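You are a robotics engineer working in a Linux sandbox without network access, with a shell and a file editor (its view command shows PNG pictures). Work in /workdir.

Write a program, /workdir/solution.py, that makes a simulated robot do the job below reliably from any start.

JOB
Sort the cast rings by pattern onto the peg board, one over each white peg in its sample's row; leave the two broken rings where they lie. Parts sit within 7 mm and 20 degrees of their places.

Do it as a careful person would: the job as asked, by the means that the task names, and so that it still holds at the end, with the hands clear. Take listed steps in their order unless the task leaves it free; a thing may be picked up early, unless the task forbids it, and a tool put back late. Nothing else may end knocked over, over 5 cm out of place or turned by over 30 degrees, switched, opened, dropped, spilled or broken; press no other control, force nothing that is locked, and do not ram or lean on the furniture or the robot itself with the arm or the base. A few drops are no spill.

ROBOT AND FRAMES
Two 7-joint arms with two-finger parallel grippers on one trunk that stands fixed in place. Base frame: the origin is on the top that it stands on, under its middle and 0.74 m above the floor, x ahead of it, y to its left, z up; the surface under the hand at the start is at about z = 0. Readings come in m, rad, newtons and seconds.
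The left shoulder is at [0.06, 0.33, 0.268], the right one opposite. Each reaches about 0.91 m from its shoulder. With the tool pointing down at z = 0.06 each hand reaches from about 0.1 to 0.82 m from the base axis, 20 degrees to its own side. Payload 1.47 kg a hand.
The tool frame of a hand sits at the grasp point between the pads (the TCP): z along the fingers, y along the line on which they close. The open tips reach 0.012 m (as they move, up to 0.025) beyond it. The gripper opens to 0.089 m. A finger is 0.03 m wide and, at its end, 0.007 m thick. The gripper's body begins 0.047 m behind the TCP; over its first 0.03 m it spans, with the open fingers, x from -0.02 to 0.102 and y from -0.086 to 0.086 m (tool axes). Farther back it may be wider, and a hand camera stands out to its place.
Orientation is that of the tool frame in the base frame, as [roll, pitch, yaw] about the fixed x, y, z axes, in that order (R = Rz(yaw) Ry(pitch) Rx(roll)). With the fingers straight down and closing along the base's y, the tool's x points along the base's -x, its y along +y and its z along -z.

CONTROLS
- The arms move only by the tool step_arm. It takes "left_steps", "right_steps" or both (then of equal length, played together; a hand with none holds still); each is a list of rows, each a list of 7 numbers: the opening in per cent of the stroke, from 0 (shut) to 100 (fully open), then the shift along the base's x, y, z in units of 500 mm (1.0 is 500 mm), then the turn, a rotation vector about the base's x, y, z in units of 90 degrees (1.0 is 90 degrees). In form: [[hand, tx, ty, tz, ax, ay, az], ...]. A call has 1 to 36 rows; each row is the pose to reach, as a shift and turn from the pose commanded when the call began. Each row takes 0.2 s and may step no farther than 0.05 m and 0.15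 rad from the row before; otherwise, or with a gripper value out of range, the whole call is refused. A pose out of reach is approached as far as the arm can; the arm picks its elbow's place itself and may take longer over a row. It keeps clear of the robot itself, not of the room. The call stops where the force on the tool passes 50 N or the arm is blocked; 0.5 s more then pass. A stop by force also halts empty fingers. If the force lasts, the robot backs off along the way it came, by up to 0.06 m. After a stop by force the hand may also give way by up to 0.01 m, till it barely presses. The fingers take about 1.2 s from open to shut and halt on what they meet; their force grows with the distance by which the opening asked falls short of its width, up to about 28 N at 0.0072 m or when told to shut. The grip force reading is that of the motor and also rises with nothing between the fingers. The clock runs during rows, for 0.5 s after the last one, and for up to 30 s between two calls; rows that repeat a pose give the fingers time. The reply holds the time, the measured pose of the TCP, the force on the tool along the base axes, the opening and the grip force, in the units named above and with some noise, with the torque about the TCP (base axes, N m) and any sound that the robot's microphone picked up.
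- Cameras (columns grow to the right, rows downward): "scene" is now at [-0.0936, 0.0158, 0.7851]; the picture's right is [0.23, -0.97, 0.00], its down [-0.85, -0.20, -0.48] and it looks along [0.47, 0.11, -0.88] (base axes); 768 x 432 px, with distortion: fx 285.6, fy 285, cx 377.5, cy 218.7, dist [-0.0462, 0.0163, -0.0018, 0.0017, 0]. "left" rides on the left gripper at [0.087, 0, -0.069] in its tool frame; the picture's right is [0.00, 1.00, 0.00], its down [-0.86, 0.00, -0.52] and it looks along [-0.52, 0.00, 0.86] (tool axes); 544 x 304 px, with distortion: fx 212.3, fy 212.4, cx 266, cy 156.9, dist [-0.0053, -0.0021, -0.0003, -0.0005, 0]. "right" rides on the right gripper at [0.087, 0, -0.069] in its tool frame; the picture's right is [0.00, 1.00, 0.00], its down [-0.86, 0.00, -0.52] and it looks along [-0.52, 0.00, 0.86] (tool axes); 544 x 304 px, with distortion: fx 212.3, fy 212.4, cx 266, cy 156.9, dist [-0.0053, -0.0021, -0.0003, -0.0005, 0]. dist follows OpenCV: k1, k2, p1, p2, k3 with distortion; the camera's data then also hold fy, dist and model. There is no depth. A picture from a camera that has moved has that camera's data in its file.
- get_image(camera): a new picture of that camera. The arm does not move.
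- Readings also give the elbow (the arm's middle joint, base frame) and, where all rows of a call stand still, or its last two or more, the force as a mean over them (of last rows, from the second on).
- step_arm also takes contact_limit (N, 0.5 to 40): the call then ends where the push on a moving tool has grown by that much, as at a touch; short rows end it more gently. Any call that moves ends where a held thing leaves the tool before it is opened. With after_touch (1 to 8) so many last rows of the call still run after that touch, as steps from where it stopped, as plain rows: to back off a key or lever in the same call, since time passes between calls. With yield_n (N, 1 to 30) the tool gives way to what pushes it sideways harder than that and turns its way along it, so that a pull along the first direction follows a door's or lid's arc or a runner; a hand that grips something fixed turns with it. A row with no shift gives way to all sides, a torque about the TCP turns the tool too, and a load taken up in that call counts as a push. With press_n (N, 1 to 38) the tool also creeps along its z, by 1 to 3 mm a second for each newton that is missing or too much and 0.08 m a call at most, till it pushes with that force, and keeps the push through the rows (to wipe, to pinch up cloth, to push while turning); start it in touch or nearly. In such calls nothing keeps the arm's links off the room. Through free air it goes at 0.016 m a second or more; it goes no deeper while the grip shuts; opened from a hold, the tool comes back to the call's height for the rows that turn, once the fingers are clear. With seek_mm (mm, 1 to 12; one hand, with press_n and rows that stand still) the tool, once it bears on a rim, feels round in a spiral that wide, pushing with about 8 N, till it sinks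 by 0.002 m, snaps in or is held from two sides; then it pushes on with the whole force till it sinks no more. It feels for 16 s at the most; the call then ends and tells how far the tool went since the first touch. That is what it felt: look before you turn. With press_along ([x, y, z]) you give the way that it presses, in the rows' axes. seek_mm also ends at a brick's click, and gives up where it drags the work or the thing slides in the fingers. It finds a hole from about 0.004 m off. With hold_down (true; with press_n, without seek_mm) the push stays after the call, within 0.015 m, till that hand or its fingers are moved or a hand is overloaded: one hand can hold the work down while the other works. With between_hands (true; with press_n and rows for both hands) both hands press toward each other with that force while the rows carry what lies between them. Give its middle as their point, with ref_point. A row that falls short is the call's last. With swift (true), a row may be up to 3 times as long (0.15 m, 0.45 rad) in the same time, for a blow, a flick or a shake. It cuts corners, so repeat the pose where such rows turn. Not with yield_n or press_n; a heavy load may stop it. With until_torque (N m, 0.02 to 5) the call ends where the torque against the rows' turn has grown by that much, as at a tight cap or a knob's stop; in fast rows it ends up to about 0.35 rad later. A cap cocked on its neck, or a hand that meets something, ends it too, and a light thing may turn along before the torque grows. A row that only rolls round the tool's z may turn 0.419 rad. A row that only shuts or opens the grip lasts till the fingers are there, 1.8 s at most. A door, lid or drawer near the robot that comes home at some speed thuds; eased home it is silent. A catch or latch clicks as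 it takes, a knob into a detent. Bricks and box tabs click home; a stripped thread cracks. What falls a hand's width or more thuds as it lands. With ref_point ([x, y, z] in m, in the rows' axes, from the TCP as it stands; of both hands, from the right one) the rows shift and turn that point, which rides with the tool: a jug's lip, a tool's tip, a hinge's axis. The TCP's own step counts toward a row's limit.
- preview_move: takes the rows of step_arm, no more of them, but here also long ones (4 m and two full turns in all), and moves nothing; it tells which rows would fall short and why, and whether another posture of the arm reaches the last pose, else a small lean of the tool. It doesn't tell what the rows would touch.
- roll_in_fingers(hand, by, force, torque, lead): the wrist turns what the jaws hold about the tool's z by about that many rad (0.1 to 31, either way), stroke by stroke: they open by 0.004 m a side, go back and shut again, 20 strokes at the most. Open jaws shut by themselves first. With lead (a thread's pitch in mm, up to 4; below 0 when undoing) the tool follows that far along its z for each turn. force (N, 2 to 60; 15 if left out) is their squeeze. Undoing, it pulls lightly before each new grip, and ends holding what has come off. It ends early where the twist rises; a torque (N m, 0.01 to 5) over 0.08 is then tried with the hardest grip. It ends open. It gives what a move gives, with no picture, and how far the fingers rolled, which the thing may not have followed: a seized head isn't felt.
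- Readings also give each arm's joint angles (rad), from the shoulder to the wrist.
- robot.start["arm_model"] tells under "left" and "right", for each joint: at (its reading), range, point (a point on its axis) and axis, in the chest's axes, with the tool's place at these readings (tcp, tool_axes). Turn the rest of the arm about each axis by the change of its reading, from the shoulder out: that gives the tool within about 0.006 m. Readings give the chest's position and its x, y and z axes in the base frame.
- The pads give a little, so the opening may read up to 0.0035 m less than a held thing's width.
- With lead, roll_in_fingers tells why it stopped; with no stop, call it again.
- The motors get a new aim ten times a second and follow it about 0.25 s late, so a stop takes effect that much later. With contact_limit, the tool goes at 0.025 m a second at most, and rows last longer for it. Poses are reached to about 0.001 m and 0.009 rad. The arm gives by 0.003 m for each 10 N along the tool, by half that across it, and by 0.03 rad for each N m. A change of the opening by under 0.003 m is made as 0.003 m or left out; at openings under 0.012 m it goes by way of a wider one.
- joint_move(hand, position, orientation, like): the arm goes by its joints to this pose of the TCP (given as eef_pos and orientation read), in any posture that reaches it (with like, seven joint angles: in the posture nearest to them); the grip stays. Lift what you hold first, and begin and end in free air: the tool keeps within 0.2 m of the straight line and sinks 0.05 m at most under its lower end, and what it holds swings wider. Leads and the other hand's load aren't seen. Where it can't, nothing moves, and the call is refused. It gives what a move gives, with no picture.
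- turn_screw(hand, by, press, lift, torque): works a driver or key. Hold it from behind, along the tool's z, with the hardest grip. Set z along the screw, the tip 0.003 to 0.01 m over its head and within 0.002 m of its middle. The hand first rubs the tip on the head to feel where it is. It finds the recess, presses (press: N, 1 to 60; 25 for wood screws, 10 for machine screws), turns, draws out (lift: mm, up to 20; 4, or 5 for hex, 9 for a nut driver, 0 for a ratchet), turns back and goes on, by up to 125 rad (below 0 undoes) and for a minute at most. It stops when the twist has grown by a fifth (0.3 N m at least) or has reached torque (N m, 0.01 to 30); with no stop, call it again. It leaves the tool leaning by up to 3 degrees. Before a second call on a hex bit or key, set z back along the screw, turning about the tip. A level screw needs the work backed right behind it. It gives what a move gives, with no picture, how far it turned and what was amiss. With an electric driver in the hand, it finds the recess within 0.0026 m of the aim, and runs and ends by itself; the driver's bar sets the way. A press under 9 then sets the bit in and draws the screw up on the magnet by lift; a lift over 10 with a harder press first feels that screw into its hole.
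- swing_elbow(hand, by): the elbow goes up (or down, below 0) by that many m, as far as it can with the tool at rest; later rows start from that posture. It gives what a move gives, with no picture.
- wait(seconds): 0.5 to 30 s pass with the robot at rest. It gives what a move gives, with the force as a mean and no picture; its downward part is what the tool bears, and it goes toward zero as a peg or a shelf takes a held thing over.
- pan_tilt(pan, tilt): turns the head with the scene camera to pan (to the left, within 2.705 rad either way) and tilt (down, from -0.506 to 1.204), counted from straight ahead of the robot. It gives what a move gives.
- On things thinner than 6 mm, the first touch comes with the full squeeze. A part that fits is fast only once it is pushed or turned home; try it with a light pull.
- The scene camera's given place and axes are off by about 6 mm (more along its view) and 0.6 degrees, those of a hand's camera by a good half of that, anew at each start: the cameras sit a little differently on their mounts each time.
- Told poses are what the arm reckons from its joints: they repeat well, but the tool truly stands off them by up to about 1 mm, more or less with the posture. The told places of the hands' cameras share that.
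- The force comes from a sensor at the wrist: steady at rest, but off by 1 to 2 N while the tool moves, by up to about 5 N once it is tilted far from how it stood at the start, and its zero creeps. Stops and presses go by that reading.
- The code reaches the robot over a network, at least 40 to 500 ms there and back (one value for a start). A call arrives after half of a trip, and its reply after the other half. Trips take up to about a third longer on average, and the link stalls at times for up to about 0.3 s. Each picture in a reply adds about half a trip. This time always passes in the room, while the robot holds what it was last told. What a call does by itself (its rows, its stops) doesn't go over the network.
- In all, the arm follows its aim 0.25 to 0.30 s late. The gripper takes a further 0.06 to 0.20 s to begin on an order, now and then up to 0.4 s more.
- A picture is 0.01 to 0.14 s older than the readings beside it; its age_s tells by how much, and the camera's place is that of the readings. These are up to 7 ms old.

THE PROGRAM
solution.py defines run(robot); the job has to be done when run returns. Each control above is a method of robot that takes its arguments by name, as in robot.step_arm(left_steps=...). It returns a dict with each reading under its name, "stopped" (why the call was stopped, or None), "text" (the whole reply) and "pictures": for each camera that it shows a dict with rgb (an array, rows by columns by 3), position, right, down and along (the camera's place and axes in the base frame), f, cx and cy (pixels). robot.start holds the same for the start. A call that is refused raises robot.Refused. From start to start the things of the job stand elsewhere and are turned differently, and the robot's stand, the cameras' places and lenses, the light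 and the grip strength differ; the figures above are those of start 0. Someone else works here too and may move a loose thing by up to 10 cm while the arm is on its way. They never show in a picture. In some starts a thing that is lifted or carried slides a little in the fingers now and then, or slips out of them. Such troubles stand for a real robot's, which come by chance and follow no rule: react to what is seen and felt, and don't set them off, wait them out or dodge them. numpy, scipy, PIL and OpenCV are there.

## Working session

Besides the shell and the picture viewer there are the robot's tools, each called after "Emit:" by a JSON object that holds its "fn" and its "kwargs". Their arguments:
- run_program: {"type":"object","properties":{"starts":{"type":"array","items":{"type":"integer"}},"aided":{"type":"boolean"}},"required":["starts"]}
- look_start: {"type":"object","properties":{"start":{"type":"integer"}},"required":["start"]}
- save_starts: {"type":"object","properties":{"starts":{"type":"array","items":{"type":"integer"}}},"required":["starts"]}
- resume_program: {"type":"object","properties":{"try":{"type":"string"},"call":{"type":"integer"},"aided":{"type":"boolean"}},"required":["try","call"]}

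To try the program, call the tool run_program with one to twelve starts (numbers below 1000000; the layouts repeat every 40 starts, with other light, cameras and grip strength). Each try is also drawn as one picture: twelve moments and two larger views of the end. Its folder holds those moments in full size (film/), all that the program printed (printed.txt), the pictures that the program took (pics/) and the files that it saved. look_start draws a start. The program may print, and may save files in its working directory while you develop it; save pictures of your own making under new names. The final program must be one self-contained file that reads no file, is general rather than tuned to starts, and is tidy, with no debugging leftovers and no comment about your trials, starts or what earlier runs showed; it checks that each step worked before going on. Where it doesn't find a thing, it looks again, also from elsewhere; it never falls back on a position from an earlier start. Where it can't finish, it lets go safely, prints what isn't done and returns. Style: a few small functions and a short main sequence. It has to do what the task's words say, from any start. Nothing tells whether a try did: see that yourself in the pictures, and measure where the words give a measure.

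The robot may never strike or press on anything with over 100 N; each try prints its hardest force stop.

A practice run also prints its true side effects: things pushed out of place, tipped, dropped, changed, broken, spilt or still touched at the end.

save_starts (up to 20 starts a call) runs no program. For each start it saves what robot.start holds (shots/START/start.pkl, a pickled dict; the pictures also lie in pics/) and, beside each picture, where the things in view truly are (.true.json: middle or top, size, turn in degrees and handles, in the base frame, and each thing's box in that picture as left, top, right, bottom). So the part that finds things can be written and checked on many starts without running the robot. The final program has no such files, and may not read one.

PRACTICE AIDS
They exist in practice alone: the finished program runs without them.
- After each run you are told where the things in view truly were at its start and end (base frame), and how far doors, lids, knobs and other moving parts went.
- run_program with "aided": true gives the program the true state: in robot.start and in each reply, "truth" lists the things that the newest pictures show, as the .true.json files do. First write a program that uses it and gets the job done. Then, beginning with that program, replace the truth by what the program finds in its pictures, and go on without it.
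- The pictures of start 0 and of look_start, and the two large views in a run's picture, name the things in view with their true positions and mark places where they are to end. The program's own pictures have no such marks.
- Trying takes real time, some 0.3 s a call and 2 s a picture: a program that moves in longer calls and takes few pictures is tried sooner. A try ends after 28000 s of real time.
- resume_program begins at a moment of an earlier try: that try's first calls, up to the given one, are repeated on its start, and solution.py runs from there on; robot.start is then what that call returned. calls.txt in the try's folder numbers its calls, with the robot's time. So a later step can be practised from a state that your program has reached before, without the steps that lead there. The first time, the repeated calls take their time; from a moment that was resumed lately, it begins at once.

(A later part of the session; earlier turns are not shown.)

```bash
cd /workdir; wc -l src/*.py; cat src/10_head.py src/20_view.py src/30_rings.py
```

```text
   67 src/10_head.py
  202 src/20_view.py
   73 src/30_rings.py
  199 src/40_arm.py
  170 src/50_world.py
  211 src/60_job.py
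  922 total
"""Sort the cast rings by pattern onto the peg board.

Lengths are in metres and angles in radians, in the base frame, unless a name says mm.
A tool pose is (position, rotation matrix); its heading is where the camera side points.
"""
import contextlib
import functools
import itertools
from dataclasses import dataclass

import cv2
import numpy as np
from scipy import ndimage
from scipy.optimize import least_squares
from scipy.sparse.csgraph import dijkstra
from scipy.spatial.distance import cdist
from scipy.spatial.transform import Rotation

UP = np.array([0.0, 0.0, 1.0])

# The board, in its own axes: x away from the robot, y towards the samples.
KINDS = ("band", "signet", "ribbed", "oval")        # its rows from far to near, as on the card
PEGS = np.array([[(0.048 * (1.5 - row), 0.043 * (2 - col)) for col in range(5)] for row in range(4)])
SAMPLES = PEGS[:, 0] + (0, 0.045)
BOARD_MIDDLE, BOARD_HALF = np.array([0, 0.042]), np.array([0.101, 0.153])
BOARD_TOP, PEG_HEIGHT, PEG_RADIUS = 0.014, 0.018, 0.007

HOVER = 0.047                                       # height of the fingertips over the top between moves

# The hand, in tool axes.
TIP = 0.025                                         # reach of the nearly shut fingers
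CAMERA = np.array([0.087, 0.0, -0.069])
CAMERA_AXES = np.array([[0, 1, 0], [-0.856, 0, -0.517], [-0.517, 0, 0.856]])
OPEN, LOOSE, SHUT = 40, 33, 0                       # openings in per cent


class Trouble(Exception):
    """A step did not work out."""


class NoWay(Trouble):
    """The hand cannot be brought to a pose."""


def turn(angle):
    return Rotation.from_rotvec(np.multiply.outer(angle, UP)).as_matrix()


def wrap(angle):
    return (angle + np.pi) % (2 * np.pi) - np.pi


def pointing(heading, lean=0.0):
    """The tool pointing down; a positive lean lowers the camera side."""
    heading, lean = np.broadcast_arrays(heading, lean)
    return Rotation.from_euler("xyz", np.stack([np.full(lean.shape, np.pi), lean, heading], -1)).as_matrix()


def lattice(xs, ys, z):
    x, y = np.meshgrid(xs, ys, indexing="ij")
    return np.stack([x, y, np.full(x.shape, z)], -1)


def disc(radius):
    return cv2.getStructuringElement(cv2.MORPH_ELLIPSE, (2 * radius + 1,) * 2)


# ---------------------------------------------------------------- pictures

class View:
    """A picture with its camera; mount (shift, turn) corrects the camera's given place."""

    def __init__(self, picture, mount=np.zeros(6), hand=True):
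        self.picture, self.hand = picture, hand
        self.rgb = picture["rgb"].astype(np.float32)
        self.red = self.rgb[..., 0].copy()
        self.usable = np.ones(self.rgb.shape[:2], np.float32)
        if hand:
            self.usable[int(picture["cy"]) + 15:] = 0     # the fingers fill the lower part
        self.remount(mount)

    def remount(self, mount):
        axes = np.array([self.picture[k] for k in ("right", "down", "along")])
        self.place = self.picture["position"] + mount[:3] @ axes
        self.axes = Rotation.from_rotvec(mount[3:]).as_matrix() @ axes
        return self

    def project(self, points):
        p = self.picture
        k1, k2, p1, p2, _ = p["dist"]
        local = (points - self.place) @ self.axes.T
        x, y = (np.clip(local[..., i] / np.maximum(local[..., 2], 1e-3), -2, 2) for i in (0, 1))
        r2 = x * x + y * y
        gain = 1 + k1 * r2 + k2 * r2 * r2 + 2 * p1 * y + 2 * p2 * x
        return np.stack([p["f"] * (x * gain + p2 * r2) + p["cx"], p["fy"] * (y * gain + p1 * r2) + p["cy"]], -1)

    def sample(self, image, points):
        """The image's values where these points appear; 0 outside the picture."""
        pixels = self.project(points).astype(np.float32)
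        if not pixels.size:
            return np.zeros(pixels.shape[:-1])
        values = cv2.remap(image, pixels.reshape(-1, pixels.shape[-2], 2), None, cv2.INTER_LINEAR)
        return values.reshape(pixels.shape[:-1] + image.shape[2:])

    def sees(self, points):
        return self.sample(self.usable, points) > 0.99

    def covers(self, spots, reach):
        """Whether each spot shows with room around it, from no more than this tangent off the vertical."""
        corners = spots + lattice([-0.02, 0.02], [-0.02, 0.02], 0).reshape(4, 1, 3)
        return self.sees(corners).all(0) & (np.linalg.norm((spots - self.place)[:, :2], axis=1) < reach * self.place[2])

    def green(self):
        """1 where the picture shows the green top."""
        r, g, b = cv2.split(cv2.GaussianBlur(self.rgb, (0, 0), 0.8) + 2)
        return ((g > 1.45 * r) & (g > 1.02 * b)).astype(np.float32)


def blobs(mask, points):
    """Middle and extents (short, long) of each patch of a mask laid over a lattice of points."""
    step = np.linalg.norm(points[0, 0] - points[0, 1])
    labels, _ = ndimage.label(mask, np.ones((3, 3)))
    for number, box in enumerate(ndimage.find_objects(labels), 1):
        inside = labels[box] == number
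        sides = cv2.minAreaRect(np.argwhere(inside))[1]
        yield points[box][inside].mean(0), (np.sort(sides) + 1) * step


# ---------------------------------------------------------------- the board

@dataclass
class Board:
    pose: np.ndarray                                # x, y, turn

    def at(self, spots, height=0.0):
        spots = np.asarray(spots, float)
        flat = spots @ turn(self.pose[2])[:2, :2].T + self.pose[:2]
        return np.concatenate([flat, np.full(flat.shape[:-1] + (1,), BOARD_TOP + height)], -1)

    def outside(self, points):
        """How far points lie beyond the board's edge; below 0 over the board."""
        local = (points[..., :2] - self.pose[:2]) @ turn(self.pose[2])[:2, :2]
        return (np.abs(local - BOARD_MIDDLE) - BOARD_HALF).max(-1)


def spot_board(view):
    """The board's rough place, from its red samples and white pegs in the scene picture."""
    points = lattice(np.arange(0.1, 0.7, 0.002), np.arange(-0.45, 0.45, 0.002), BOARD_TOP + 0.01)
    r, g, b = cv2.split(view.sample(view.rgb, points))
    red = np.clip((r - np.maximum(g, b)) / (r + 20), 0, None)
    dots = ndimage.gaussian_filter(red, 2)
    peaks = points[(dots == ndimage.maximum_filter(dots, 11)) & (dots > 0.15)][:, :2]
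    best = None
    for far, near in itertools.permutations(peaks, 2):
        angle = np.arctan2(*(far - near)[::-1])
        if abs(np.linalg.norm(far - near) - 0.144) > 0.012 or abs(angle) > np.pi / 3:
            continue
        board = Board(np.array([*(far + near) / 2 - turn(angle)[:2, :2] @ SAMPLES.mean(0), angle]))
        misfit = cdist(board.at(SAMPLES)[:, :2], peaks).min(1).max()
        pegs, gaps = (view.sample(view.rgb[..., 0], board.at(PEGS - shift, 0.01)).mean() for shift in (0, (0, 0.02)))
        if misfit < 0.008 and (best is None or pegs / gaps > best[0]):
            best = pegs / gaps, board
    return best[1] if best and best[0] > 1.1 else None


def peg_marks(view, board):
    """The pixel at the middle of each peg (row, column) that shows near its expected place."""
    marks = {}
    for row, col in np.ndindex(PEGS.shape[:2]):
        span = np.arange(-0.024, 0.0241, 0.0004)
        points = lattice(span, span, 0) + board.at(PEGS[row, col], 0.0085)
        patch = view.sample(view.rgb[..., 0], points)
        dark, light = np.percentile(patch, (25, 95))
        if light < 1.4 * dark:
            continue
        solid = cv2.morphologyEx((patch > dark + 0.3 * (light - dark)).astype(np.uint8), cv2.MORPH_OPEN, disc(9))
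        for middle, (short, long) in blobs(solid, points):
            around = lattice([-0.011, 0.011], [-0.011, 0.011], 0) + middle
            if 0.012 < short < 0.019 and long < 0.034 and view.sees(around).all() \
                    and np.linalg.norm(middle - points[60, 60]) < 0.012:
                marks[row, col] = view.project(middle)
    return marks


MOUNT_PLAY = np.repeat([0.01, 0.015], 3)            # a mount error that weighs as much as a pixel


def fit_board(views, board, mount, calibrate):
    """Refine the board's place on its pegs and, if asked, the camera's mount along with it."""
    shifts = lattice(*[np.arange(-0.027, 0.028, 0.003)] * 2, 0).reshape(-1, 3)
    tops = board.at(PEGS.reshape(-1, 2), 0.0085) + shifts[:, None]
    white = sum(view.sample(cv2.GaussianBlur(view.rgb.min(2), (0, 0), 3) * view.usable, tops).sum(1) for view in views)
    board = Board(board.pose + shifts[white.argmax()])
    guess = np.concatenate([board.pose, mount if calibrate else []])
    for _ in range(2):
        marks = [peg_marks(view, board) for view in views]
        if sum(len(m) >= 6 for m in marks) < 3:
            raise Trouble("too few pegs are in sight")

        def errors(x):
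            found = []
            for view, seen in zip(views, marks):
                view.remount(x[3:] if calibrate else mount)
                pixels = view.project(Board(x[:3]).at(PEGS, 0.0085))
                found += [pixels[peg] - pixel for peg, pixel in seen.items()]
            return np.append(found, x[3:] / MOUNT_PLAY[:len(x) - 3])

        guess = least_squares(errors, guess, loss="soft_l1", f_scale=0.5, x_scale=0.001).x
        misfit, board = np.median(np.abs(errors(guess))), Board(guess[:3])
    if misfit > 1.0:
        raise Trouble("the pegs do not fit the board's pattern")
    print("DBG board", board.pose, "mount", guess[3:] * 1000, "misfit", misfit, [len(m) for m in marks])
    return board, guess[3:] if calibrate else mount


# ---------------------------------------------------------------- the room

CELL = 0.005
FLOOR = lattice(np.arange(-0.2, 0.95, CELL), np.arange(-0.8, 0.8, CELL), 0.0)
MAST = ((0, 0, 0), (0, 0, 0.07), 0.06), ((0.06, 0, 0.1), (-0.03, 0, 0.1), 0.035), ((0, 0, 0.1), (-0.1, 0, 0.7), 0.03)


def beads(start, end, radius):
    """A rod as a row of spheres (x, y, z, radius)."""
    count = int(np.linalg.norm(np.subtract(end, start)) / max(radius * 0.7, 0.006)) + 2
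    return np.linspace((*start, radius), (*end, radius), count)


def free_ground(view, board):
    """Where a picture shows the green top, the board or things as small as rings."""
    green = (view.sample(view.green() * view.usable, FLOOR) > 0.5).astype(np.uint8)
    free = cv2.morphologyEx(green, cv2.MORPH_OPEN, disc(1)) | (board.outside(FLOOR) < 0.015)
    return cv2.erode(cv2.morphologyEx(free, cv2.MORPH_CLOSE, np.ones((9, 9))), disc(1 if view.hand else 3)) > 0


def map_room(views, board):
    """Distances to the walls, the leaning cards and whatever else covers the green top."""
    free = np.any([free_ground(view, board) for view in views], 0) | (board.outside(FLOOR) < 0.02)
    free = ndimage.binary_closing(free, np.ones((7, 7)))
    seen = np.any([view.sees(FLOOR) for view in views], 0)
    x, y = FLOOR[..., 0], FLOOR[..., 1]
    back, left = x[free.sum(1) >= 6, 0].max(), y[0, free[x[:, 0] > 0.1].sum(0) >= 6].max()
    parts, _ = ndimage.label(~free & (x > board.pose[0]))
    cards = parts == parts[-1, FLOOR.shape[1] // 2]
    height = np.where(cards, np.minimum(0.01 + np.cumsum(cards, 0) * CELL * np.sqrt(3), 0.27), 0.0)
    height[~free & ~cards & seen & (x > 0.2)] = 0.055
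    height[(x > back) | (y > left)] = np.inf
    print("DBG walls", back, left)
    return ndimage.distance_transform_edt(np.arange(0, 0.4, CELL) >= height[..., None], CELL).astype(np.float32)


def find_specks(view, board):
    """Places of ring-sized shiny things on the green top."""
    points = lattice(np.arange(-0.05, 0.8, 0.001), np.arange(-0.6, 0.6, 0.001), 0.005)
    green, (r, g, _) = view.green(), cv2.split(cv2.GaussianBlur(view.rgb, (0, 0), 0.7))
    if green.mean() < 0.02:
        return []
    pale = view.sample((r - g * np.median((r / (g + 1))[green > 0])) / np.median(g[green > 0]), points)
    pale = ndimage.binary_propagation(pale > 0.4, mask=(pale > 0.15) & (board.outside(points) > 0.003))
    pale = cv2.morphologyEx(pale.astype(np.uint8), cv2.MORPH_CLOSE, disc(3))
    found = []
    for middle, (short, long) in blobs(pale, points):
        around = middle + 0.022 * np.array([turn(a)[0] for a in np.arange(0, 6.28, 0.4)])
        if short > 0.009 and 0.017 < long < 0.045 and np.hypot(*(middle - view.place)[:2]) < 1.8 * view.place[2] \
                and view.sees((around + 2 * middle) / 3).all() and view.sample(green, around).mean() > 0.5:
            found.append(middle)
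    return found


# ---------------------------------------------------------------- the rings

# Each pattern from head to tail, in mm: outer radii and half widths.
HOLE = 9.45
SHAPES = {
    "band": ((11.7, 12.7, 11.5, 12.1, 11.5, 12.1, 11.5, 12.1, 11.5), (2.9, 2.4, 2.4, 2.4, 2.5)),
    "signet": ((12.4, 12.7, 11.9, 11.4, 11.4, 11.4, 11.4, 11.4, 11.4), (4.7, 2.1, 1.2, 1.25, 1.25)),
    "ribbed": ((12.0, 12.0, 12.2, 11.9, 11.5, 11.2, 11.2, 11.2, 11.2), (6.0, 3.5, 2.0, 1.85, 1.85)),
    "oval": ((12.5, 13.0, 12.5, 12.0, 11.9, 11.8, 11.8, 11.8, 11.8), (8.3, 7.0, 4.9, 4.25, 4.0)),
    "broken": ((11.5, 11.5, 11.4, 11.3, 11.3, 11.3, 11.3, 11.3, 11.3), (6.5, 4.4, 2.2, 2.0, 1.5))}


@dataclass(eq=False)
class Ring:
    place: np.ndarray                               # on the surface, under its middle
    head: float = 0.0                               # where its wide part points
    kind: str = None
    peg: tuple = None
    setbacks: int = 0

    def pose(self):
        return np.append(self.place, self.head)


@functools.cache
def rim_template(kind):
    """Points on and beside the bright upper rim of a ring lying with its head along x, and their shades."""
    angle, radius = (a.ravel() for a in np.meshgrid(np.radians(np.arange(-180, 180, 7.5)), np.arange(8, 16, 0.6)))
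    x, y = radius * np.cos(angle), radius * np.sin(angle)
    outer, z = (np.interp(np.abs(angle), np.linspace(0, np.pi, len(table)), table) for table in SHAPES[kind])
    inside = np.minimum(radius - HOLE, outer - radius)
    near = inside > -1.5
    if kind == "signet":
        nub = np.minimum(1.6 - np.abs(y), 1.3 - np.abs(x - 13.6))
        z, inside, near = np.where(nub > inside, 1.6, z), np.maximum(inside, nub), near | (nub > -1.5)
    if kind == "broken":
        inside = np.minimum(inside, (2.4 - np.abs(angle)) * radius)
    head, *_, tail = SHAPES[kind][1]
    tilt = Rotation.from_euler("y", np.arctan((tail - head) / 22))
    points = tilt.apply(np.column_stack([x, y, z])) + (0, 0, (head + tail) / 2)
    shades = np.clip(0.5 + inside[near] / 1.2, 0, 1)
    return points[near] / 1000, (shades - shades.mean()) / shades.std()


def likeness(views, kind, poses):
    """How well (-1 to 1) the pictures show this kind of ring at each pose (x, y, z, head)."""
    points, shades = rim_template(kind)
    points = points @ turn(-poses[:, 3]) + poses[:, None, :3]
    seen = np.array([view.sample(view.red, points) for view in views])
    shared = ((seen - seen.mean(2, keepdims=True)) / (seen.std(2, keepdims=True) + 1)).min(0)   # glints differ
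    return shared @ shades / len(shades) / (shared.std(1) + 0.01)


def climb(score, start, steps, rounds=8):
    """The best value of a score near a start, and where it is, by ever finer steps."""
    moves = np.array(list(itertools.product(*[(-s, 0, s) if s else (0,) for s in steps])))
    for k in range(rounds):
        tries = start + moves * 0.7 ** k
        values = score(tries)
        start = tries[values.argmax()]
    return values.max(), start


def match(views, kind, place, reach=0.006):
    """The likeness and pose of the best fit of this kind of ring near a place."""
    score = functools.partial(likeness, views, kind)
    shifts = np.arange(-reach, reach + 1e-4, 0.0015)
    tries = np.array(list(itertools.product(shifts, shifts, [0], np.radians(np.arange(0, 360, 45))))) + (*place, 0)
    _, pose = climb(score, tries[score(tries).argmax()], (0.0007, 0.0007, 0, 0.2), 4)
    starts = pose + np.outer(np.radians(np.arange(0, 360, 45)), (0, 0, 0, 1))
    return max((climb(score, start, (0.0007, 0.0007, 0, 0.15)) for start in starts), key=lambda fit: fit[0])
```

```bash
cd /workdir; cat src/40_arm.py src/50_world.py
```

```text
# ---------------------------------------------------------------- the arms

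# Rods (link, from, to, radius) that wrap the right arm standing upright, measured from its shoulder.
ARM_RODS = (
    (0, (0, 0, 0), (0, 0.09, 0), 0.055),
    (1, (0, 0.09, 0), (0, 0.09, 0.08), 0.055), (1, (0, 0.09, 0.08), (0, 0, 0.18), 0.055),
    (2, (0, 0, 0.2), (0.052, 0, 0.293), 0.058), (2, (0.052, 0, 0.293), (0.052, -0.06, 0.293), 0.06),
    (3, (0.052, -0.06, 0.293), (-0.025, -0.06, 0.35), 0.06), (3, (-0.025, -0.06, 0.35), (-0.025, 0, 0.44), 0.058),
    (4, (-0.025, 0, 0.44), (-0.025, 0, 0.52), 0.056), (4, (-0.025, 0, 0.52), (-0.025, -0.055, 0.635), 0.05),
    (5, (-0.025, 0, 0.635), (-0.101, 0, 0.635), 0.055), (5, (-0.101, 0, 0.635), (-0.101, 0, 0.73), 0.052))
# Rods (from, to, radius) that wrap the half open hand, in tool axes; mirrored in y.
HAND_RODS = (
    ((0.011, 0.0215, 0.021), (-0.011, 0.0215, 0.021), 0.005), ((0.01, 0.0215, 0.013), (0.01, 0.025, -0.02), 0.007),
    ((-0.01, 0.0215, 0.013), (-0.01, 0.025, -0.02), 0.007), ((0, 0.033, -0.028), (0, 0.06, -0.06), 0.023),
    ((0, 0.025, -0.075), (0, 0.02, -0.1), 0.034), ((0, 0, -0.11), (0, 0, -0.15), 0.048),
    (CAMERA, CAMERA, 0.028), (CAMERA, (0.03, 0, -0.13), 0.018))


class Arm:
    """One arm with its elbow kept upright: kinematics, clearance and moves."""

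    def __init__(self, robot, side, world):
        self.robot, self.side, self.world = robot, side, world
        self.mirror = -1 if side == "left" else 1
        self.mount = np.zeros(6)
        self.opening = 100
        model = robot.start["arm_model"][side]
        self.limits = np.array(model["range"])
        self.pivots = np.array(model["point"]) + robot.start["chest position"]
        self.axles = np.array(model["axis"]) / np.linalg.norm(model["axis"], axis=1, keepdims=True)
        turns, shifts = (m[0] for m in self.links(-np.array([model["at"]])))
        self.pivots = np.einsum("lij,lj->li", turns, self.pivots) + shifts
        self.axles = np.einsum("lij,lj->li", turns, self.axles)
        self.tcp = turns[6] @ (np.array(model["tcp"]) + robot.start["chest position"]) + shifts[6]
        self.tool = turns[6] @ np.array(model["tool_axes"]).T
        self.base = self.pivots[0] * (1, 1, 0)
        flip = np.array([1, self.mirror, 1])
        rods = [(link, beads(self.pivots[0] + a * flip, self.pivots[0] + b * flip, r)) for link, a, b, r in ARM_RODS]
        rods += [(6, beads(*(self.tcp + self.tool @ np.multiply(end, (1, s, 1)) for end in (a, b)), r))
                 for a, b, r in HAND_RODS for s in (-1, 1)]
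        self.bead_link = np.concatenate([[link] * len(b) for link, b in rods])
        self.beads = np.vstack([b for _, b in rods])
        self.rest = self.base + (0.32, 0, 0.2), pointing(self.mirror * -2.0)
        self.rest_posture = self.solve(self.rest[0][None], self.rest[1][None])[0][0]
        self.note(robot.start, settled=False)

    def links(self, postures):
        """Each link's turn and shift away from the upright posture."""
        rotation, shift, turns, shifts = np.eye(3), np.zeros(3), [], []
        for pivot, axle, angles in zip(self.pivots, self.axles, postures.T):
            step = Rotation.from_rotvec(angles[:, None] * axle).as_matrix()
            shift = shift + (rotation @ (pivot - step @ pivot)[..., None])[..., 0]
            rotation = rotation @ step
            turns.append(rotation)
            shifts.append(shift)
        return np.stack(turns, 1), np.stack(shifts, 1)

    def pose_of(self, posture):
        turns, shifts = self.links(posture[None])
        return turns[0, 6] @ self.tcp + shifts[0, 6], turns[0, 6] @ self.tool

    def solve(self, positions, rotations):
        """Postures for these tool poses, and which of them are in reach."""
        wrist = positions - 0.2 * rotations[:, :, 2] - self.base
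        bearing = np.arctan2(wrist[:, 1], wrist[:, 0])
        postures = np.tile([0, 0, 0, 2.4, 0, 0.8, 0], (len(positions), 1))
        postures[:, 0] = self.mirror * bearing
        postures[:, 6] = self.mirror * wrap(bearing - np.arctan2(rotations[:, 1, 0], rotations[:, 0, 0]))
        moving = [0, 1, 3, 4, 5, 6]
        for _ in range(10):
            turns, shifts = self.links(postures)
            tcp = turns[:, 6] @ self.tcp + shifts[:, 6]
            twist = Rotation.from_matrix(rotations @ (turns[:, 6] @ self.tool).transpose(0, 2, 1)).as_rotvec()
            error = np.hstack([positions - tcp, twist])
            axles = np.einsum("nlij,lj->nli", turns, self.axles)
            levers = tcp[:, None] - np.einsum("nlij,lj->nli", turns, self.pivots) - shifts
            slopes = np.concatenate([np.cross(axles, levers), axles], 2)[:, moving]
            step = np.linalg.solve(slopes @ slopes.transpose(0, 2, 1) + 1e-6 * np.eye(6), slopes @ error[..., None])[..., 0]
            postures[:, moving] += step / np.maximum(1, np.abs(step).max(1, keepdims=True) / 0.5)
        postures[:, 6] = wrap(postures[:, 6])
        within = ((postures > self.limits[:, 0] + 0.08) & (postures < self.limits[:, 1] - 0.08)).all(1)
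        return postures, within & (np.abs(error).max(1) < 1e-3) & (postures[:, 5] > 0.2) & (postures[:, 1] > -1)

    def spheres(self, postures):
        turns, shifts = self.links(postures)
        return np.einsum("nbij,bj->nbi", turns[:, self.bead_link], self.beads[:, :3]) + shifts[:, self.bead_link]

    def clearance(self, postures, ring=None):
        """The least gap, in each posture, to the room, the robot itself and the rings."""
        middles, radii = self.spheres(postures), self.beads[:, 3]
        outer, inner = self.bead_link >= 5, self.bead_link <= 1
        gaps = self.world.gaps(middles, self, ring) - radii
        own = np.linalg.norm(middles[:, outer, None] - middles[:, None, inner], axis=3) - radii[outer, None] - radii[inner]
        return np.minimum(gaps.min(1), own.min((1, 2)) - 0.015)

    def feasible(self, positions, rotations, ring=None):
        postures, good = self.solve(positions, rotations)
        if good.any():
            good[good] = self.clearance(postures[good], ring) > 0
        return postures, good

    def route(self, start, goal):
        """The shortest chain of clear straight joint moves between two postures, or None."""
        spots = [(p + lift * UP, r) for p, r in map(self.pose_of, (start, goal)) for lift in (0.02, 0.07)]
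        spots += [(self.base + turn(self.mirror * a) @ (0.32, 0, 0.13), pointing(self.mirror * a)) for a in (0, 0.5, 1)]
        stops, good = self.solve(*map(np.array, zip(*spots)))
        stops = [start, goal] + [np.append(stop[:6], end[6]) for stop in stops[good] for end in (start, goal)]
        lengths = cdist(stops, stops, "chebyshev") + cdist(np.array(stops)[:, :6], np.array(stops)[:, :6]) + 0.5
        least, clear = min(0.009, *self.clearance(np.array([start, goal]))) - 0.003, set()
        while True:
            before, chain = dijkstra(lengths, indices=1, return_predecessors=True)[1], [0]
            while chain[-1] > 1 or len(chain) == 1:
                chain.append(before[chain[-1]])
            if chain[-1] < 0:
                return None
            for a, b in set(zip(chain, chain[1:])) - clear:
                way = np.linspace(stops[a], stops[b], int(np.abs(stops[b] - stops[a]).max() / 0.03) + 3)
                if self.clearance(way).min() <= least:
                    lengths[a, b] = lengths[b, a] = np.inf
                    break
                clear.add((a, b))
            else:
                return [stops[i] for i in chain[1:]]

    def note(self, reply, settled=True):
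        self.measured = np.array(reply[f"{self.side}_eef_pos"])
        self.posture = np.array(reply[f"{self.side}_joint angles"])
        self.width = reply[f"{self.side}_grip_width"]
        if not settled:
            self.position = self.measured
            self.rotation = Rotation.from_euler("xyz", reply[f"{self.side}_orientation"]).as_matrix()

    def swing(self, posture, pose=None, splits=1):
        """One straight joint move; in halves where the robot refuses it whole."""
        position, rotation = pose or self.pose_of(posture)
        try:
            reply = self.robot.joint_move(hand=self.side, position=position.tolist(), like=posture.tolist(),
                                          orientation=Rotation.from_matrix(rotation).as_euler("xyz").tolist())
        except self.robot.Refused as refusal:
            print("DBG refused", self.side, self.posture, posture, position, refusal)
            if not splits:
                raise NoWay(f"a move was refused: {refusal}") from None
            self.swing((self.posture + posture) / 2, None, splits - 1)
            return self.swing(posture, pose, splits - 1)
        self.position, self.rotation = position, rotation
        self.note(reply, settled=not reply["stopped"])
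        if np.abs(self.posture - posture).max() > 0.15: print("DBG posture off", self.posture, posture)
        if reply["stopped"]:
            print("DBG swing stop", self.measured, self.width)
            raise Trouble(reply["stopped"])

    def travel(self, position, rotation):
        """Go to a pose through free air, with the other arm at its rest."""
        other = self.world.other(self)
        if np.linalg.norm(other.position - other.rest[0]) > 0.01:
            other.travel(*other.rest)
        if np.allclose(self.position, position) and np.allclose(self.rotation, rotation):
            return
        goal, good = self.feasible(position[None], rotation[None])
        way = self.route(self.posture, goal[0]) if good[0] else None
        if way is None:
            raise NoWay("there is no clear way")
        for posture in way[:-1]:
            self.swing(posture)
        self.swing(goal[0], (position, rotation))

    def rows(self, position, rotation, stride):
        shift = position - self.position
        twist = Rotation.from_matrix(rotation @ self.rotation.T).as_rotvec()
        count = int(np.clip(max(np.linalg.norm(shift) / stride, np.linalg.norm(twist) / 0.1), 0, 35)) + 1
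        rows = [[self.opening, *shift / 0.5 * k, *twist / (np.pi / 2) * k] for k in np.linspace(0, 1, count + 1)[1:]]
        return {f"{self.side}_steps": np.array(rows).tolist()}

    def slide(self, position, rotation=None, touch=None):
        """Go straight to a pose; with touch (N), stop at a contact and tell whether there was one."""
        rotation = self.rotation if rotation is None else rotation
        guard = {"contact_limit": touch} if touch else {}
        reply = self.robot.step_arm(**self.rows(position, rotation, 0.003 if touch else 0.02), **guard)
        self.position, self.rotation = position, rotation
        short = np.linalg.norm(reply[f"{self.side}_eef_pos"] - position) > 0.004
        self.note(reply, settled=not (reply["stopped"] or short))
        if reply["stopped"]: print("DBG stop", reply["stopped"][:90], self.measured, self.width)
        touched = bool(touch) and "force on the tool" in (reply["stopped"] or "")
        if (reply["stopped"] or short) and not touched:
            raise Trouble(reply["stopped"] or "the hand fell short")
        return touched

    def grip(self, opening):
        self.opening = opening
        self.note(self.robot.step_arm(**{f"{self.side}_steps": [[opening, 0, 0, 0, 0, 0, 0]] * 2}))

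    def holding(self):
        return self.opening == SHUT and 0.017 < self.width < 0.029

    def look(self, pose):
        self.travel(*pose)
        return View(self.robot.get_image(camera=self.side)["pictures"][self.side], self.mount)


# ---------------------------------------------------------------- the workplace

class World:
    """What is known of the room, the board and the rings, and the two arms that work there."""

    def __init__(self, robot):
        self.robot = robot
        self.room = self.board = None
        self.rings = []
        self.views = [View(picture, hand=name != "scene") for name, picture in robot.start["pictures"].items()]
        self.arms = [Arm(robot, side, self) for side in ("left", "right")]

    def gaps(self, points, arm, ring=None):
        """Distance from each point to all but this arm: at work on a ring, or else well above rings and pegs."""
        cells = (points - FLOOR[0, 0]) / CELL
        gaps = ndimage.map_coordinates(self.room, np.moveaxis(cells, -1, 0), order=1, mode="nearest") - CELL / 2
        low, high = (0, BOARD_TOP) if ring else (0.02, BOARD_TOP + PEG_HEIGHT + 0.005)
        beside = self.board.outside(points) - (0.002 if ring else 0.008)
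        gaps = np.min([gaps, points[..., 2] - low, np.maximum(beside, points[..., 2] - high)], 0)
        other = self.other(arm)
        spheres = [np.column_stack([other.spheres(other.rest_posture[None])[0], other.beads[:, 3] + 0.02])]
        spheres += [beads(*rod) for rod in MAST] + [beads(a.base, a.base + 0.12 * UP, 0.052) for a in self.arms]
        if ring:
            spheres += [(*peg, PEG_RADIUS + 0.001) for peg in self.board.at(np.vstack([*PEGS, SAMPLES]), 0.011)]
            spheres += [(*near.place + 0.007 * UP, 0.0135) for near in self.rings if near is not ring]
        spheres = np.vstack(spheres)
        return np.minimum(gaps, (cdist(points.reshape(-1, 3), spheres[:, :3]) - spheres[:, 3]).min(1).reshape(gaps.shape))

    def other(self, arm):
        return self.arms[arm is self.arms[0]]

    def arms_for(self, place):
        return sorted(self.arms, key=lambda arm: np.linalg.norm(arm.base - place))


def vantages(world, place, distance, sides, avoid):
    """Arms and tool poses that show a place from above, one for each side (a tangent), the handiest first."""
    scales = (1, 1.25, 0.6 if distance > 0.2 else 1.6)
    heading, lean, scale = np.array(list(itertools.product(np.arange(0, 6.2, np.pi / 8), (0, -0.3, 0.3), scales))).T
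    rotations = pointing(heading, lean)
    for arm in world.arms_for(place):
        cost, poses = 4 * np.abs(np.log(scale)) + 2 * np.abs(lean), []
        if avoid is not None:
            cost += 2 * np.cos(heading - avoid) ** 2
        for side in sides:
            sight = rotations @ (-0.2, side, 1) * (distance * scale[:, None])
            poses.append(place - sight - rotations @ CAMERA)
            postures, good = arm.feasible(poses[-1], rotations)
            good &= world.gaps(place - sight * np.linspace(0.3, 1, 8)[:, None, None], arm).min(0) > 0.008
            cost += np.where(good, 0.2 * np.abs(postures - arm.posture).max(1), np.inf)
        for best in np.argsort(cost)[:min(4, np.isfinite(cost).sum())]:
            yield arm, [(positions[best], rotations[best]) for positions in poses]


def look_at(world, place, distance, sides=(0.0,), avoid=None):
    """Pictures of a place from about this distance; none where no camera gets there."""
    for arm, poses in vantages(world, place, distance, sides, avoid):
        with contextlib.suppress(NoWay):
            return [arm.look(pose) for pose in poses]
    return []


def sight_board(world):
    """Find the board roughly with the scene camera."""
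    for pan in (0.0, 0.3, -0.3):
        world.robot.pan_tilt(pan=pan, tilt=1.1)
        world.views.append(View(world.robot.get_image(camera="scene")["pictures"]["scene"], hand=False))
        board = spot_board(world.views[-1])
        if board:
            return board
    raise Trouble("the board is not in sight")


def board_views(arm):
    """Pictures of the pegs from several sides."""
    board, views = arm.world.board, []
    for heading, offset in itertools.product((np.pi, arm.mirror * np.pi / 2, 0), (0.06, -0.06)):
        with contextlib.suppress(NoWay):
            views.append(arm.look((board.at((-0.02, offset), 0.13), pointing(board.pose[2] + heading))))
    arm.world.views += views
    return views


def prepare(world):
    """Clear the view, find the board, calibrate the hand cameras on it and map the room."""
    for arm in world.arms:
        arm.grip(OPEN)
        arm.swing(arm.rest_posture, arm.rest)
    world.board = sight_board(world)
    world.room = map_room(world.views, world.board)
    shots, poses = [], []
    for arm in world.arms:
        views = board_views(arm)
        world.board, arm.mount = fit_board(views, world.board, arm.mount, calibrate=True)
        shots, poses = shots + views, poses + [world.board.pose]
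    world.board = Board(np.mean(poses, 0))
    world.room = map_room(world.views, world.board)
    return shots


def refind_board(world):
    """Measure the board anew, in case it has been moved, and take the rings on its pegs along."""
    for arm in world.arms:
        arm.travel(*arm.rest)
    world.board = sight_board(world)
    arm = world.arms_for(world.board.at((0, 0)))[0]
    views = board_views(arm)
    world.board = fit_board(views, world.board, arm.mount, calibrate=False)[0]
    for ring in world.rings:
        if ring.peg:
            ring.place, ring.head = world.board.at(PEGS[ring.peg]), world.board.pose[2] + np.pi
    return views


def identify(world, ring):
    """Tell a ring's pattern and pose from close by; forget it if none is there."""
    views, avoid = [], None
    for _ in range(2):
        views += look_at(world, ring.place + 0.006 * UP, 0.115, (-0.37, 0.37), avoid)
        if not views:
            break
        fits = sorted(((*match(views, kind, ring.place), kind) for kind in SHAPES), key=lambda fit: -fit[0])
        (score, pose, kind), runner_up = fits[0], fits[1][0]
        print("DBG identify", ring.place, kind, round(score, 2), round(score - runner_up, 2), pose)
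        ring.place, ring.head, ring.kind = pose[:3], pose[3], kind if score > 0.7 else None
        if score > 0.82 and score - runner_up > 0.05:
            break
        avoid = np.arctan2(views[0].axes[1, 1], views[0].axes[1, 0])
    if ring.kind is None:
        world.rings.remove(ring)


def sweep(world, origin, views):
    """These pictures and then new ones, outwards from a place, till all of the top is seen twice over."""
    yield from views
    for reach in (1.2, 0.5):
        spots = lattice(np.arange(0.04, 0.72, 0.04), np.arange(-0.48, 0.52, 0.04), 0).reshape(-1, 3)
        spots = spots[np.argsort(np.linalg.norm(spots - origin, axis=1))]
        spots = spots[(world.board.outside(spots) > 0.01) & (world.gaps(spots + 0.08 * UP, world.arms[0]) > 0.01)]
        while True:
            for view in views:
                spots = spots[~view.covers(spots, reach)]
            if not len(spots):
                break
            views, spots = look_at(world, spots[0], 0.26), spots[1:]
            print("DBG sweep", reach, len(spots), len(world.rings))
            world.views += views
            yield from views


def take_stock(world, origin, views=()):
    """Search until all whole rings are known, and tell what each new one is."""
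    def identify_new():
        new = [ring for ring in world.rings if ring.kind is None]
        if new:
            world.room = map_room(world.views, world.board)
        for ring in sorted(new, key=lambda ring: np.arctan2(ring.place[1], ring.place[0] - 0.3)):
            identify(world, ring)

    for view in sweep(world, origin, views):
        for place in find_specks(view, world.board):
            if all(np.linalg.norm((ring.place - place)[:2]) > 0.018 for ring in world.rings):
                world.rings.append(Ring(place * (1, 1, 0)))
        if len(world.rings) >= 22:
            identify_new()
            if sum(ring.kind in KINDS for ring in world.rings) >= 20:
                return
    identify_new()
```

```bash
cd /workdir; cat src/60_job.py; cat dev/a.py dev/sim.py dev/lib.py dev/prelude.py dev/build.sh; ls runs
```

```text
# ---------------------------------------------------------------- the job

def grasp_poses(place, headings, leans):
    """Tool poses with the fingertips, or their lower corners, just above the surface beside a ring."""
    rotations = pointing(headings, leans)
    tips = np.multiply.outer(np.sign(leans), (0.012, 0, 0)) + TIP * UP
    lift = np.multiply.outer(0.001 + 0.003 * np.abs(np.sin(leans)), UP)
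    return place + lift - (rotations @ tips[..., None])[..., 0], rotations


def rise(place):
    """The shift from a grasp at this place up to the height for moving on."""
    return max(HOVER - place[2], 0.03) * UP


def peek(headings):
    """The shift from above a peg to where the camera sees both it and the held ring."""
    return turn(headings) @ (-0.025, 0.0215, 0)


def workable(arm, spot, headings, leans, ring):
    """Postures on arriving above a spot, and whether the hand can go down to it from there."""
    positions, rotations = grasp_poses(spot.place, headings, leans)
    good = arm.feasible(positions + 0.002 * UP, rotations, ring)[1]
    for aside in (0, peek(headings)) if spot.peg and spot is not ring else (0,):
        postures, clear = arm.feasible(positions + rise(spot.place) + aside, rotations)
        good &= clear
    return postures, good


def plans(world, ring, targets, awkward):
    """Ways (arm, turn from the head, lean, target) to carry a ring to one of the targets, the easiest first."""
    twists, leans = np.radians(np.arange(0, 360, 15)), (0, 0.2, -0.2, 0.4, -0.4, 0.55, -0.55) if awkward else (0.0,)
    twists, leans = (a.ravel() for a in np.meshgrid(twists, leans))
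    askew = np.abs(np.sin(4 * twists)) + np.abs(np.sin(twists)) / 4 if ring.kind == "band" else 2 * np.abs(np.sin(twists))
    costs = askew + 4 * np.abs(leans)
    for arm in world.arms_for(ring.place):
        above, good = workable(arm, ring, ring.head + twists, leans, ring)
        ways = [way for way in np.argsort(costs) if good[way] and (awkward or askew[way] < 0.6)][:8]
        found = []
        for target in targets if ways else []:
            over, good = workable(arm, target, target.head + twists[ways], leans[ways], ring)
            efforts = costs[ways] + 0.1 * np.abs(over - above[ways]).max(1) + 3 * np.linalg.norm(target.place - ring.place)
            found += [(efforts[i], ways[i], over[i], target) for i in np.flatnonzero(good)]
        for _, way, end, target in sorted(found, key=lambda plan: plan[0])[:5]:
            if arm.route(above[way], end):
                yield arm, twists[way], leans[way], target


def free_pegs(world, ring):
    """The ring as it would sit on each free peg of its row, facing the robot like the samples."""
    pegs = [(KINDS.index(ring.kind), col) for col in range(5)]
    return [Ring(world.board.at(PEGS[peg]), world.board.pose[2] + np.pi, ring.kind, peg)
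            for peg in pegs if all(other.peg != peg for other in world.rings if other is not ring)]


def open_ground(world, ring):
    """The ring as it would lie at nearby places with room all round."""
    spots = lattice(np.arange(0.12, 0.5, 0.03), np.arange(-0.36, 0.37, 0.03), 0).reshape(-1, 3)
    roomy = (world.gaps(spots + 0.04 * UP, world.arms[0], ring) > 0.036) & (world.board.outside(spots) > 0.04)
    roomy &= cdist(spots, [arm.base for arm in world.arms]).min(1) > 0.24
    roomy &= np.linalg.norm(spots - ring.place, axis=1) > 0.04
    spots = spots[roomy][np.argsort(np.linalg.norm(spots[roomy] - ring.place, axis=1))]
    return [Ring(spot, ring.head + twist, ring.kind) for spot in spots[:12] for twist in (0, 0.7, -0.7)]


def take(arm, ring, twist, lean):
    """Pick a ring up, after a last look at it."""
    position, rotation = grasp_poses(ring.place, ring.head + twist, lean)
    view = arm.look((position + rise(ring.place), rotation))
    score, pose = climb(functools.partial(likeness, [view], ring.kind), ring.pose(), (0.0007, 0.0007, 0, 0))
    print("DBG take", arm.side, ring.kind, ring.place, round(np.degrees(twist)), lean, "score", round(score, 2), (pose[:2] - ring.place[:2]) * 1000)
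    arm.world.rings.remove(ring)
    if score < 0.55:
        raise Trouble("the ring is no longer where it was")
    position += pose[:3] - ring.place
    arm.slide(position + 0.02 * UP)
    if arm.slide(position, touch=3) and arm.measured[2] > position[2] + 0.003:
        raise Trouble("something is under the fingers")
    arm.grip(SHUT)
    if not arm.holding():
        raise Trouble(f"the fingers missed the ring {arm.width}")
    arm.slide(position + rise(ring.place))
    if not arm.holding():
        raise Trouble("the ring slipped out")


def aim(arm, target, twist):
    """The shift that brings the held ring over its peg, from a look at both."""
    position, rotation = grasp_poses(target.place, target.head + twist, 0.0)
    aside, board = rise(target.place) + peek(target.head + twist), arm.world.board
    view = arm.look((position + aside, rotation))
    held = target.pose() + (*aside, 0)
    score, pose = climb(functools.partial(likeness, [view], target.kind), held, (0.001, 0.001, 0, 0.1))
    mark = peg_marks(view, board).get(target.peg)
    if mark is None:
        raise Trouble("the peg is not where it was")
    peg = board.at(PEGS[target.peg], 0.0085)
    shift = np.append(least_squares(lambda xy: view.project(peg + (*xy, 0)) - mark, np.zeros(2)).x, 0)
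    print("DBG held", target.peg, round(score, 2), (pose - held) * (1000, 1000, 1000, 57), "peg", shift * 1000, "w", arm.width)
    if np.linalg.norm(shift) > 0.005:
        raise Trouble("the peg is not where it was")
    return shift


def put(arm, target, twist, lean):
    """Carry the held ring to its target, lower it, let go and rise."""
    if target.peg:
        target.place = target.place + aim(arm, target, twist)
    position, rotation = grasp_poses(target.place, target.head + twist, lean)
    (arm.slide if target.peg else arm.travel)(position + rise(target.place), rotation)
    if arm.holding() and arm.slide(position, touch=3) and arm.measured[2] > position[2] + 0.012:
        arm.slide(position + rise(target.place))
        raise Trouble("the ring met something on its way down")
    print("DBG put", (arm.measured - position) * 1000)
    if not arm.holding():
        raise Trouble("the ring slipped out")
    arm.grip(LOOSE)
    arm.slide(position + rise(target.place))
    arm.grip(OPEN)
    arm.world.rings.append(target)


def carry(world, ring, targets, awkward=False):
    """Move a ring to one of the targets and return that one; None if there is no way."""
    for arm, twist, lean, target in plans(world, ring, targets, awkward):
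        try:
            take(arm, ring, twist, lean)
        except NoWay:
            continue
        try:
            put(arm, target, twist, lean)
        except Trouble:
            if arm.holding():
                put(arm, Ring(ring.place, ring.head), twist, lean)
            raise
        return target
    return None


def check_pegs(world, rings):
    """See that these rings sit on their pegs; forget those that do not."""
    while rings:
        views = look_at(world, rings[0].place + 0.006 * UP, 0.16)
        shown = [ring for ring in rings if ring is rings[0] or views and views[0].covers(ring.place[None], 0.42)[0]]
        for ring in shown if views else []:
            score, pose = match(views, ring.kind, ring.place, 0.003)
            print("DBG seated", ring.peg, round(score, 2), (pose[:2] - ring.place[:2]) * 1000, np.degrees(wrap(pose[3] - ring.head)).round())
            if score < 0.5:
                world.rings.remove(ring)
        rings = [ring for ring in rings if ring not in shown]


def sort_ring(world, ring):
    """Bring a ring to a peg of its row or, where it is awkward to reach, first to open ground."""
    placed = carry(world, ring, free_pegs(world, ring))
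    if placed:
        return check_pegs(world, [placed])
    moved = carry(world, ring, open_ground(world, ring), awkward=True)
    if not moved:
        ring.setbacks += 1
        raise Trouble("no hand gets at the ring")
    identify(world, moved)


def withdraw(arm):
    """Open the fingers and lift them off whatever they are near."""
    if arm.opening != OPEN:
        arm.grip(OPEN)
    if arm.position[2] < HOVER + TIP - 0.008:
        arm.slide(arm.position * (1, 1, 0) + (HOVER + TIP) * UP)


def next_ring(world):
    loose = [ring for ring in world.rings if ring.kind in KINDS and not ring.peg and ring.setbacks < 2]
    return min(loose, key=lambda ring: (ring.setbacks, KINDS.index(ring.kind)), default=None)


def sort_all(world):
    for _ in range(40):
        ring, known = next_ring(world), len(world.rings)
        try:
            if ring:
                sort_ring(world, ring)
            else:
                check_pegs(world, [ring for ring in world.rings if ring.peg])
                if len(world.rings) == known:
                    return
        except Trouble as trouble:
            print(f"Looking again: {trouble}.")
        busy = max(world.arms, key=lambda arm: np.linalg.norm(arm.position - arm.rest[0]))
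        origin = busy.position * (1, 1, 0)
        withdraw(busy)
        if len(world.rings) < known:
            take_stock(world, origin, refind_board(world))


def run(robot):
    np.set_printoptions(precision=4, suppress=True, linewidth=200) # DBG
    world = World(robot)
    try:
        views = prepare(world)
        take_stock(world, world.board.at((0, 0)), views)
        sort_all(world)
        for arm in world.arms:
            arm.travel(*arm.rest)
    except Trouble as trouble:
        print(f"Stopped: {trouble}.")
    for kind in KINDS:
        done = sum(ring.kind == kind and ring.peg is not None for ring in world.rings)
        print(f"{kind}: {done} of 5 rings on their pegs" + ("" if done == 5 else " - not done"))
from sim import *
for st,run in ((1,'runs/013_start1'),(3,'runs/013_start3'),(0,'runs/011_start0'),(9,'runs/011_start9')):
  w=world(st,run)
  for ring in w.rings:
    t=time.time(); plan=next(S.plans(w,ring,S.free_pegs(w,ring),False),None); tag='direct'
    if plan is None: plan=next(S.plans(w,ring,S.open_ground(w,ring),True),None); tag='reloc'
    v=next(S.vantages(w,ring.place+(0,0,0.006),0.115,(-0.37,0.37),None),None)
    if plan is None or v is None: print('none',ring,v is None); continue
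    arm,tw,lean,tg=plan
    p,R=S.grasp_poses(ring.place,ring.head+tw,lean); p=p+S.rise(ring.place)
    q=arm.solve(p[None],R[None])[0][0]
    way=arm.route(arm.rest_posture,q)
    if tag=='reloc' or way is None or len(way)>1: print(tag,ring.kind,ring.place,arm.side,round(np.degrees(tw)),lean,tg.peg or tg.place,q,arm.clearance(q[None]),None if way is None else len(way),round(time.time()-t,2))
# kinematic stand-in for planner tests
from lib import *
import re
from scipy.spatial.transform import Rotation
class Bot:
    Refused=KeyError
    def __init__(s,i): s.start=mock(i).start; s.n=0; s.dist=0
    def reply(s,a,q):
        p,R=a.pose_of(q)
        return {f'{a.side}_eef_pos':p,f'{a.side}_joint angles':q,f'{a.side}_grip_width':0.022,f'{a.side}_orientation':Rotation.from_matrix(R).as_euler('xyz'),'stopped':None}
    def joint_move(s,hand,position,like,orientation):
        a=s.w.arms[hand=='right']; s.n+=1; s.dist+=np.abs(a.posture-like).max()
        return s.reply(a,np.array(like))
def world(i,run=None):
    b=Bot(i); w=S.World(b); b.w=w
    views=[S.View(p,hand=n!='scene') for n,p in b.start['pictures'].items()]
    w.board=S.spot_board(S.View(b.start['pictures']['scene'],hand=False))
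    if run:
        views+=[S.View(load(f),hand='scene' not in f) for f in sorted(glob.glob(run+'/pics/*.png'),key=lambda f:int(os.path.basename(f).split('_')[0]))[3:28]]
        m=re.search(r'DBG board \[(.*?)\]',open(run+('/debug.txt' if os.path.exists(run+'/debug.txt') else '/printed.txt')).read()); w.board=S.Board(np.array(m.group(1).split(),float))
    w.room=S.map_room(views,w.board)
    th={tuple(t['centre']):t for f in glob.glob(f'/workdir/shots/{i}/pics/*.true.json') for t in json.load(open(f))['things']}
    w.rings=[S.Ring(np.array([*c[:2],0]),np.radians(t['yaw']),t['name'].split()[1]) for c,t in th.items()]
    for a in w.arms:
        a.swing(a.rest_posture,a.rest)
    return w
import glob, pickle, json, sys, time, types, os
sys.path.insert(0,'/workdir/dev')
import numpy as np, cv2
np.set_printoptions(precision=3,suppress=True,linewidth=200)
S=types.ModuleType('S'); sys.modules['S']=S
exec(compile(''.join(open(f).read() for f in sorted(glob.glob('/workdir/src/*.py'))),'all_src','exec'),S.__dict__)
from geo import load
def mock(i):
    return types.SimpleNamespace(start=pickle.load(open(f'/workdir/shots/{i}/start.pkl','rb')))

import builtins, time as _t
_log = []
def print(*a):
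    line = " ".join(str(x) for x in a)
    with open("debug.txt", "a") as f: f.write(line + "\n")
    if not line.startswith("DBG"): builtins.print(line[:200])
#!/bin/bash
cd /workdir; cat src/*.py dev/prelude.py "$@" > solution.py; python -c "import ast;ast.parse(open('solution.py').read())"
002_start1
003_start0
004_start0
005_start0
006_start0
007_start5
008_start5
009_start5
010_start5
011_start0
011_start16
011_start9
012_start5
013_start1
013_start2
013_start3
```

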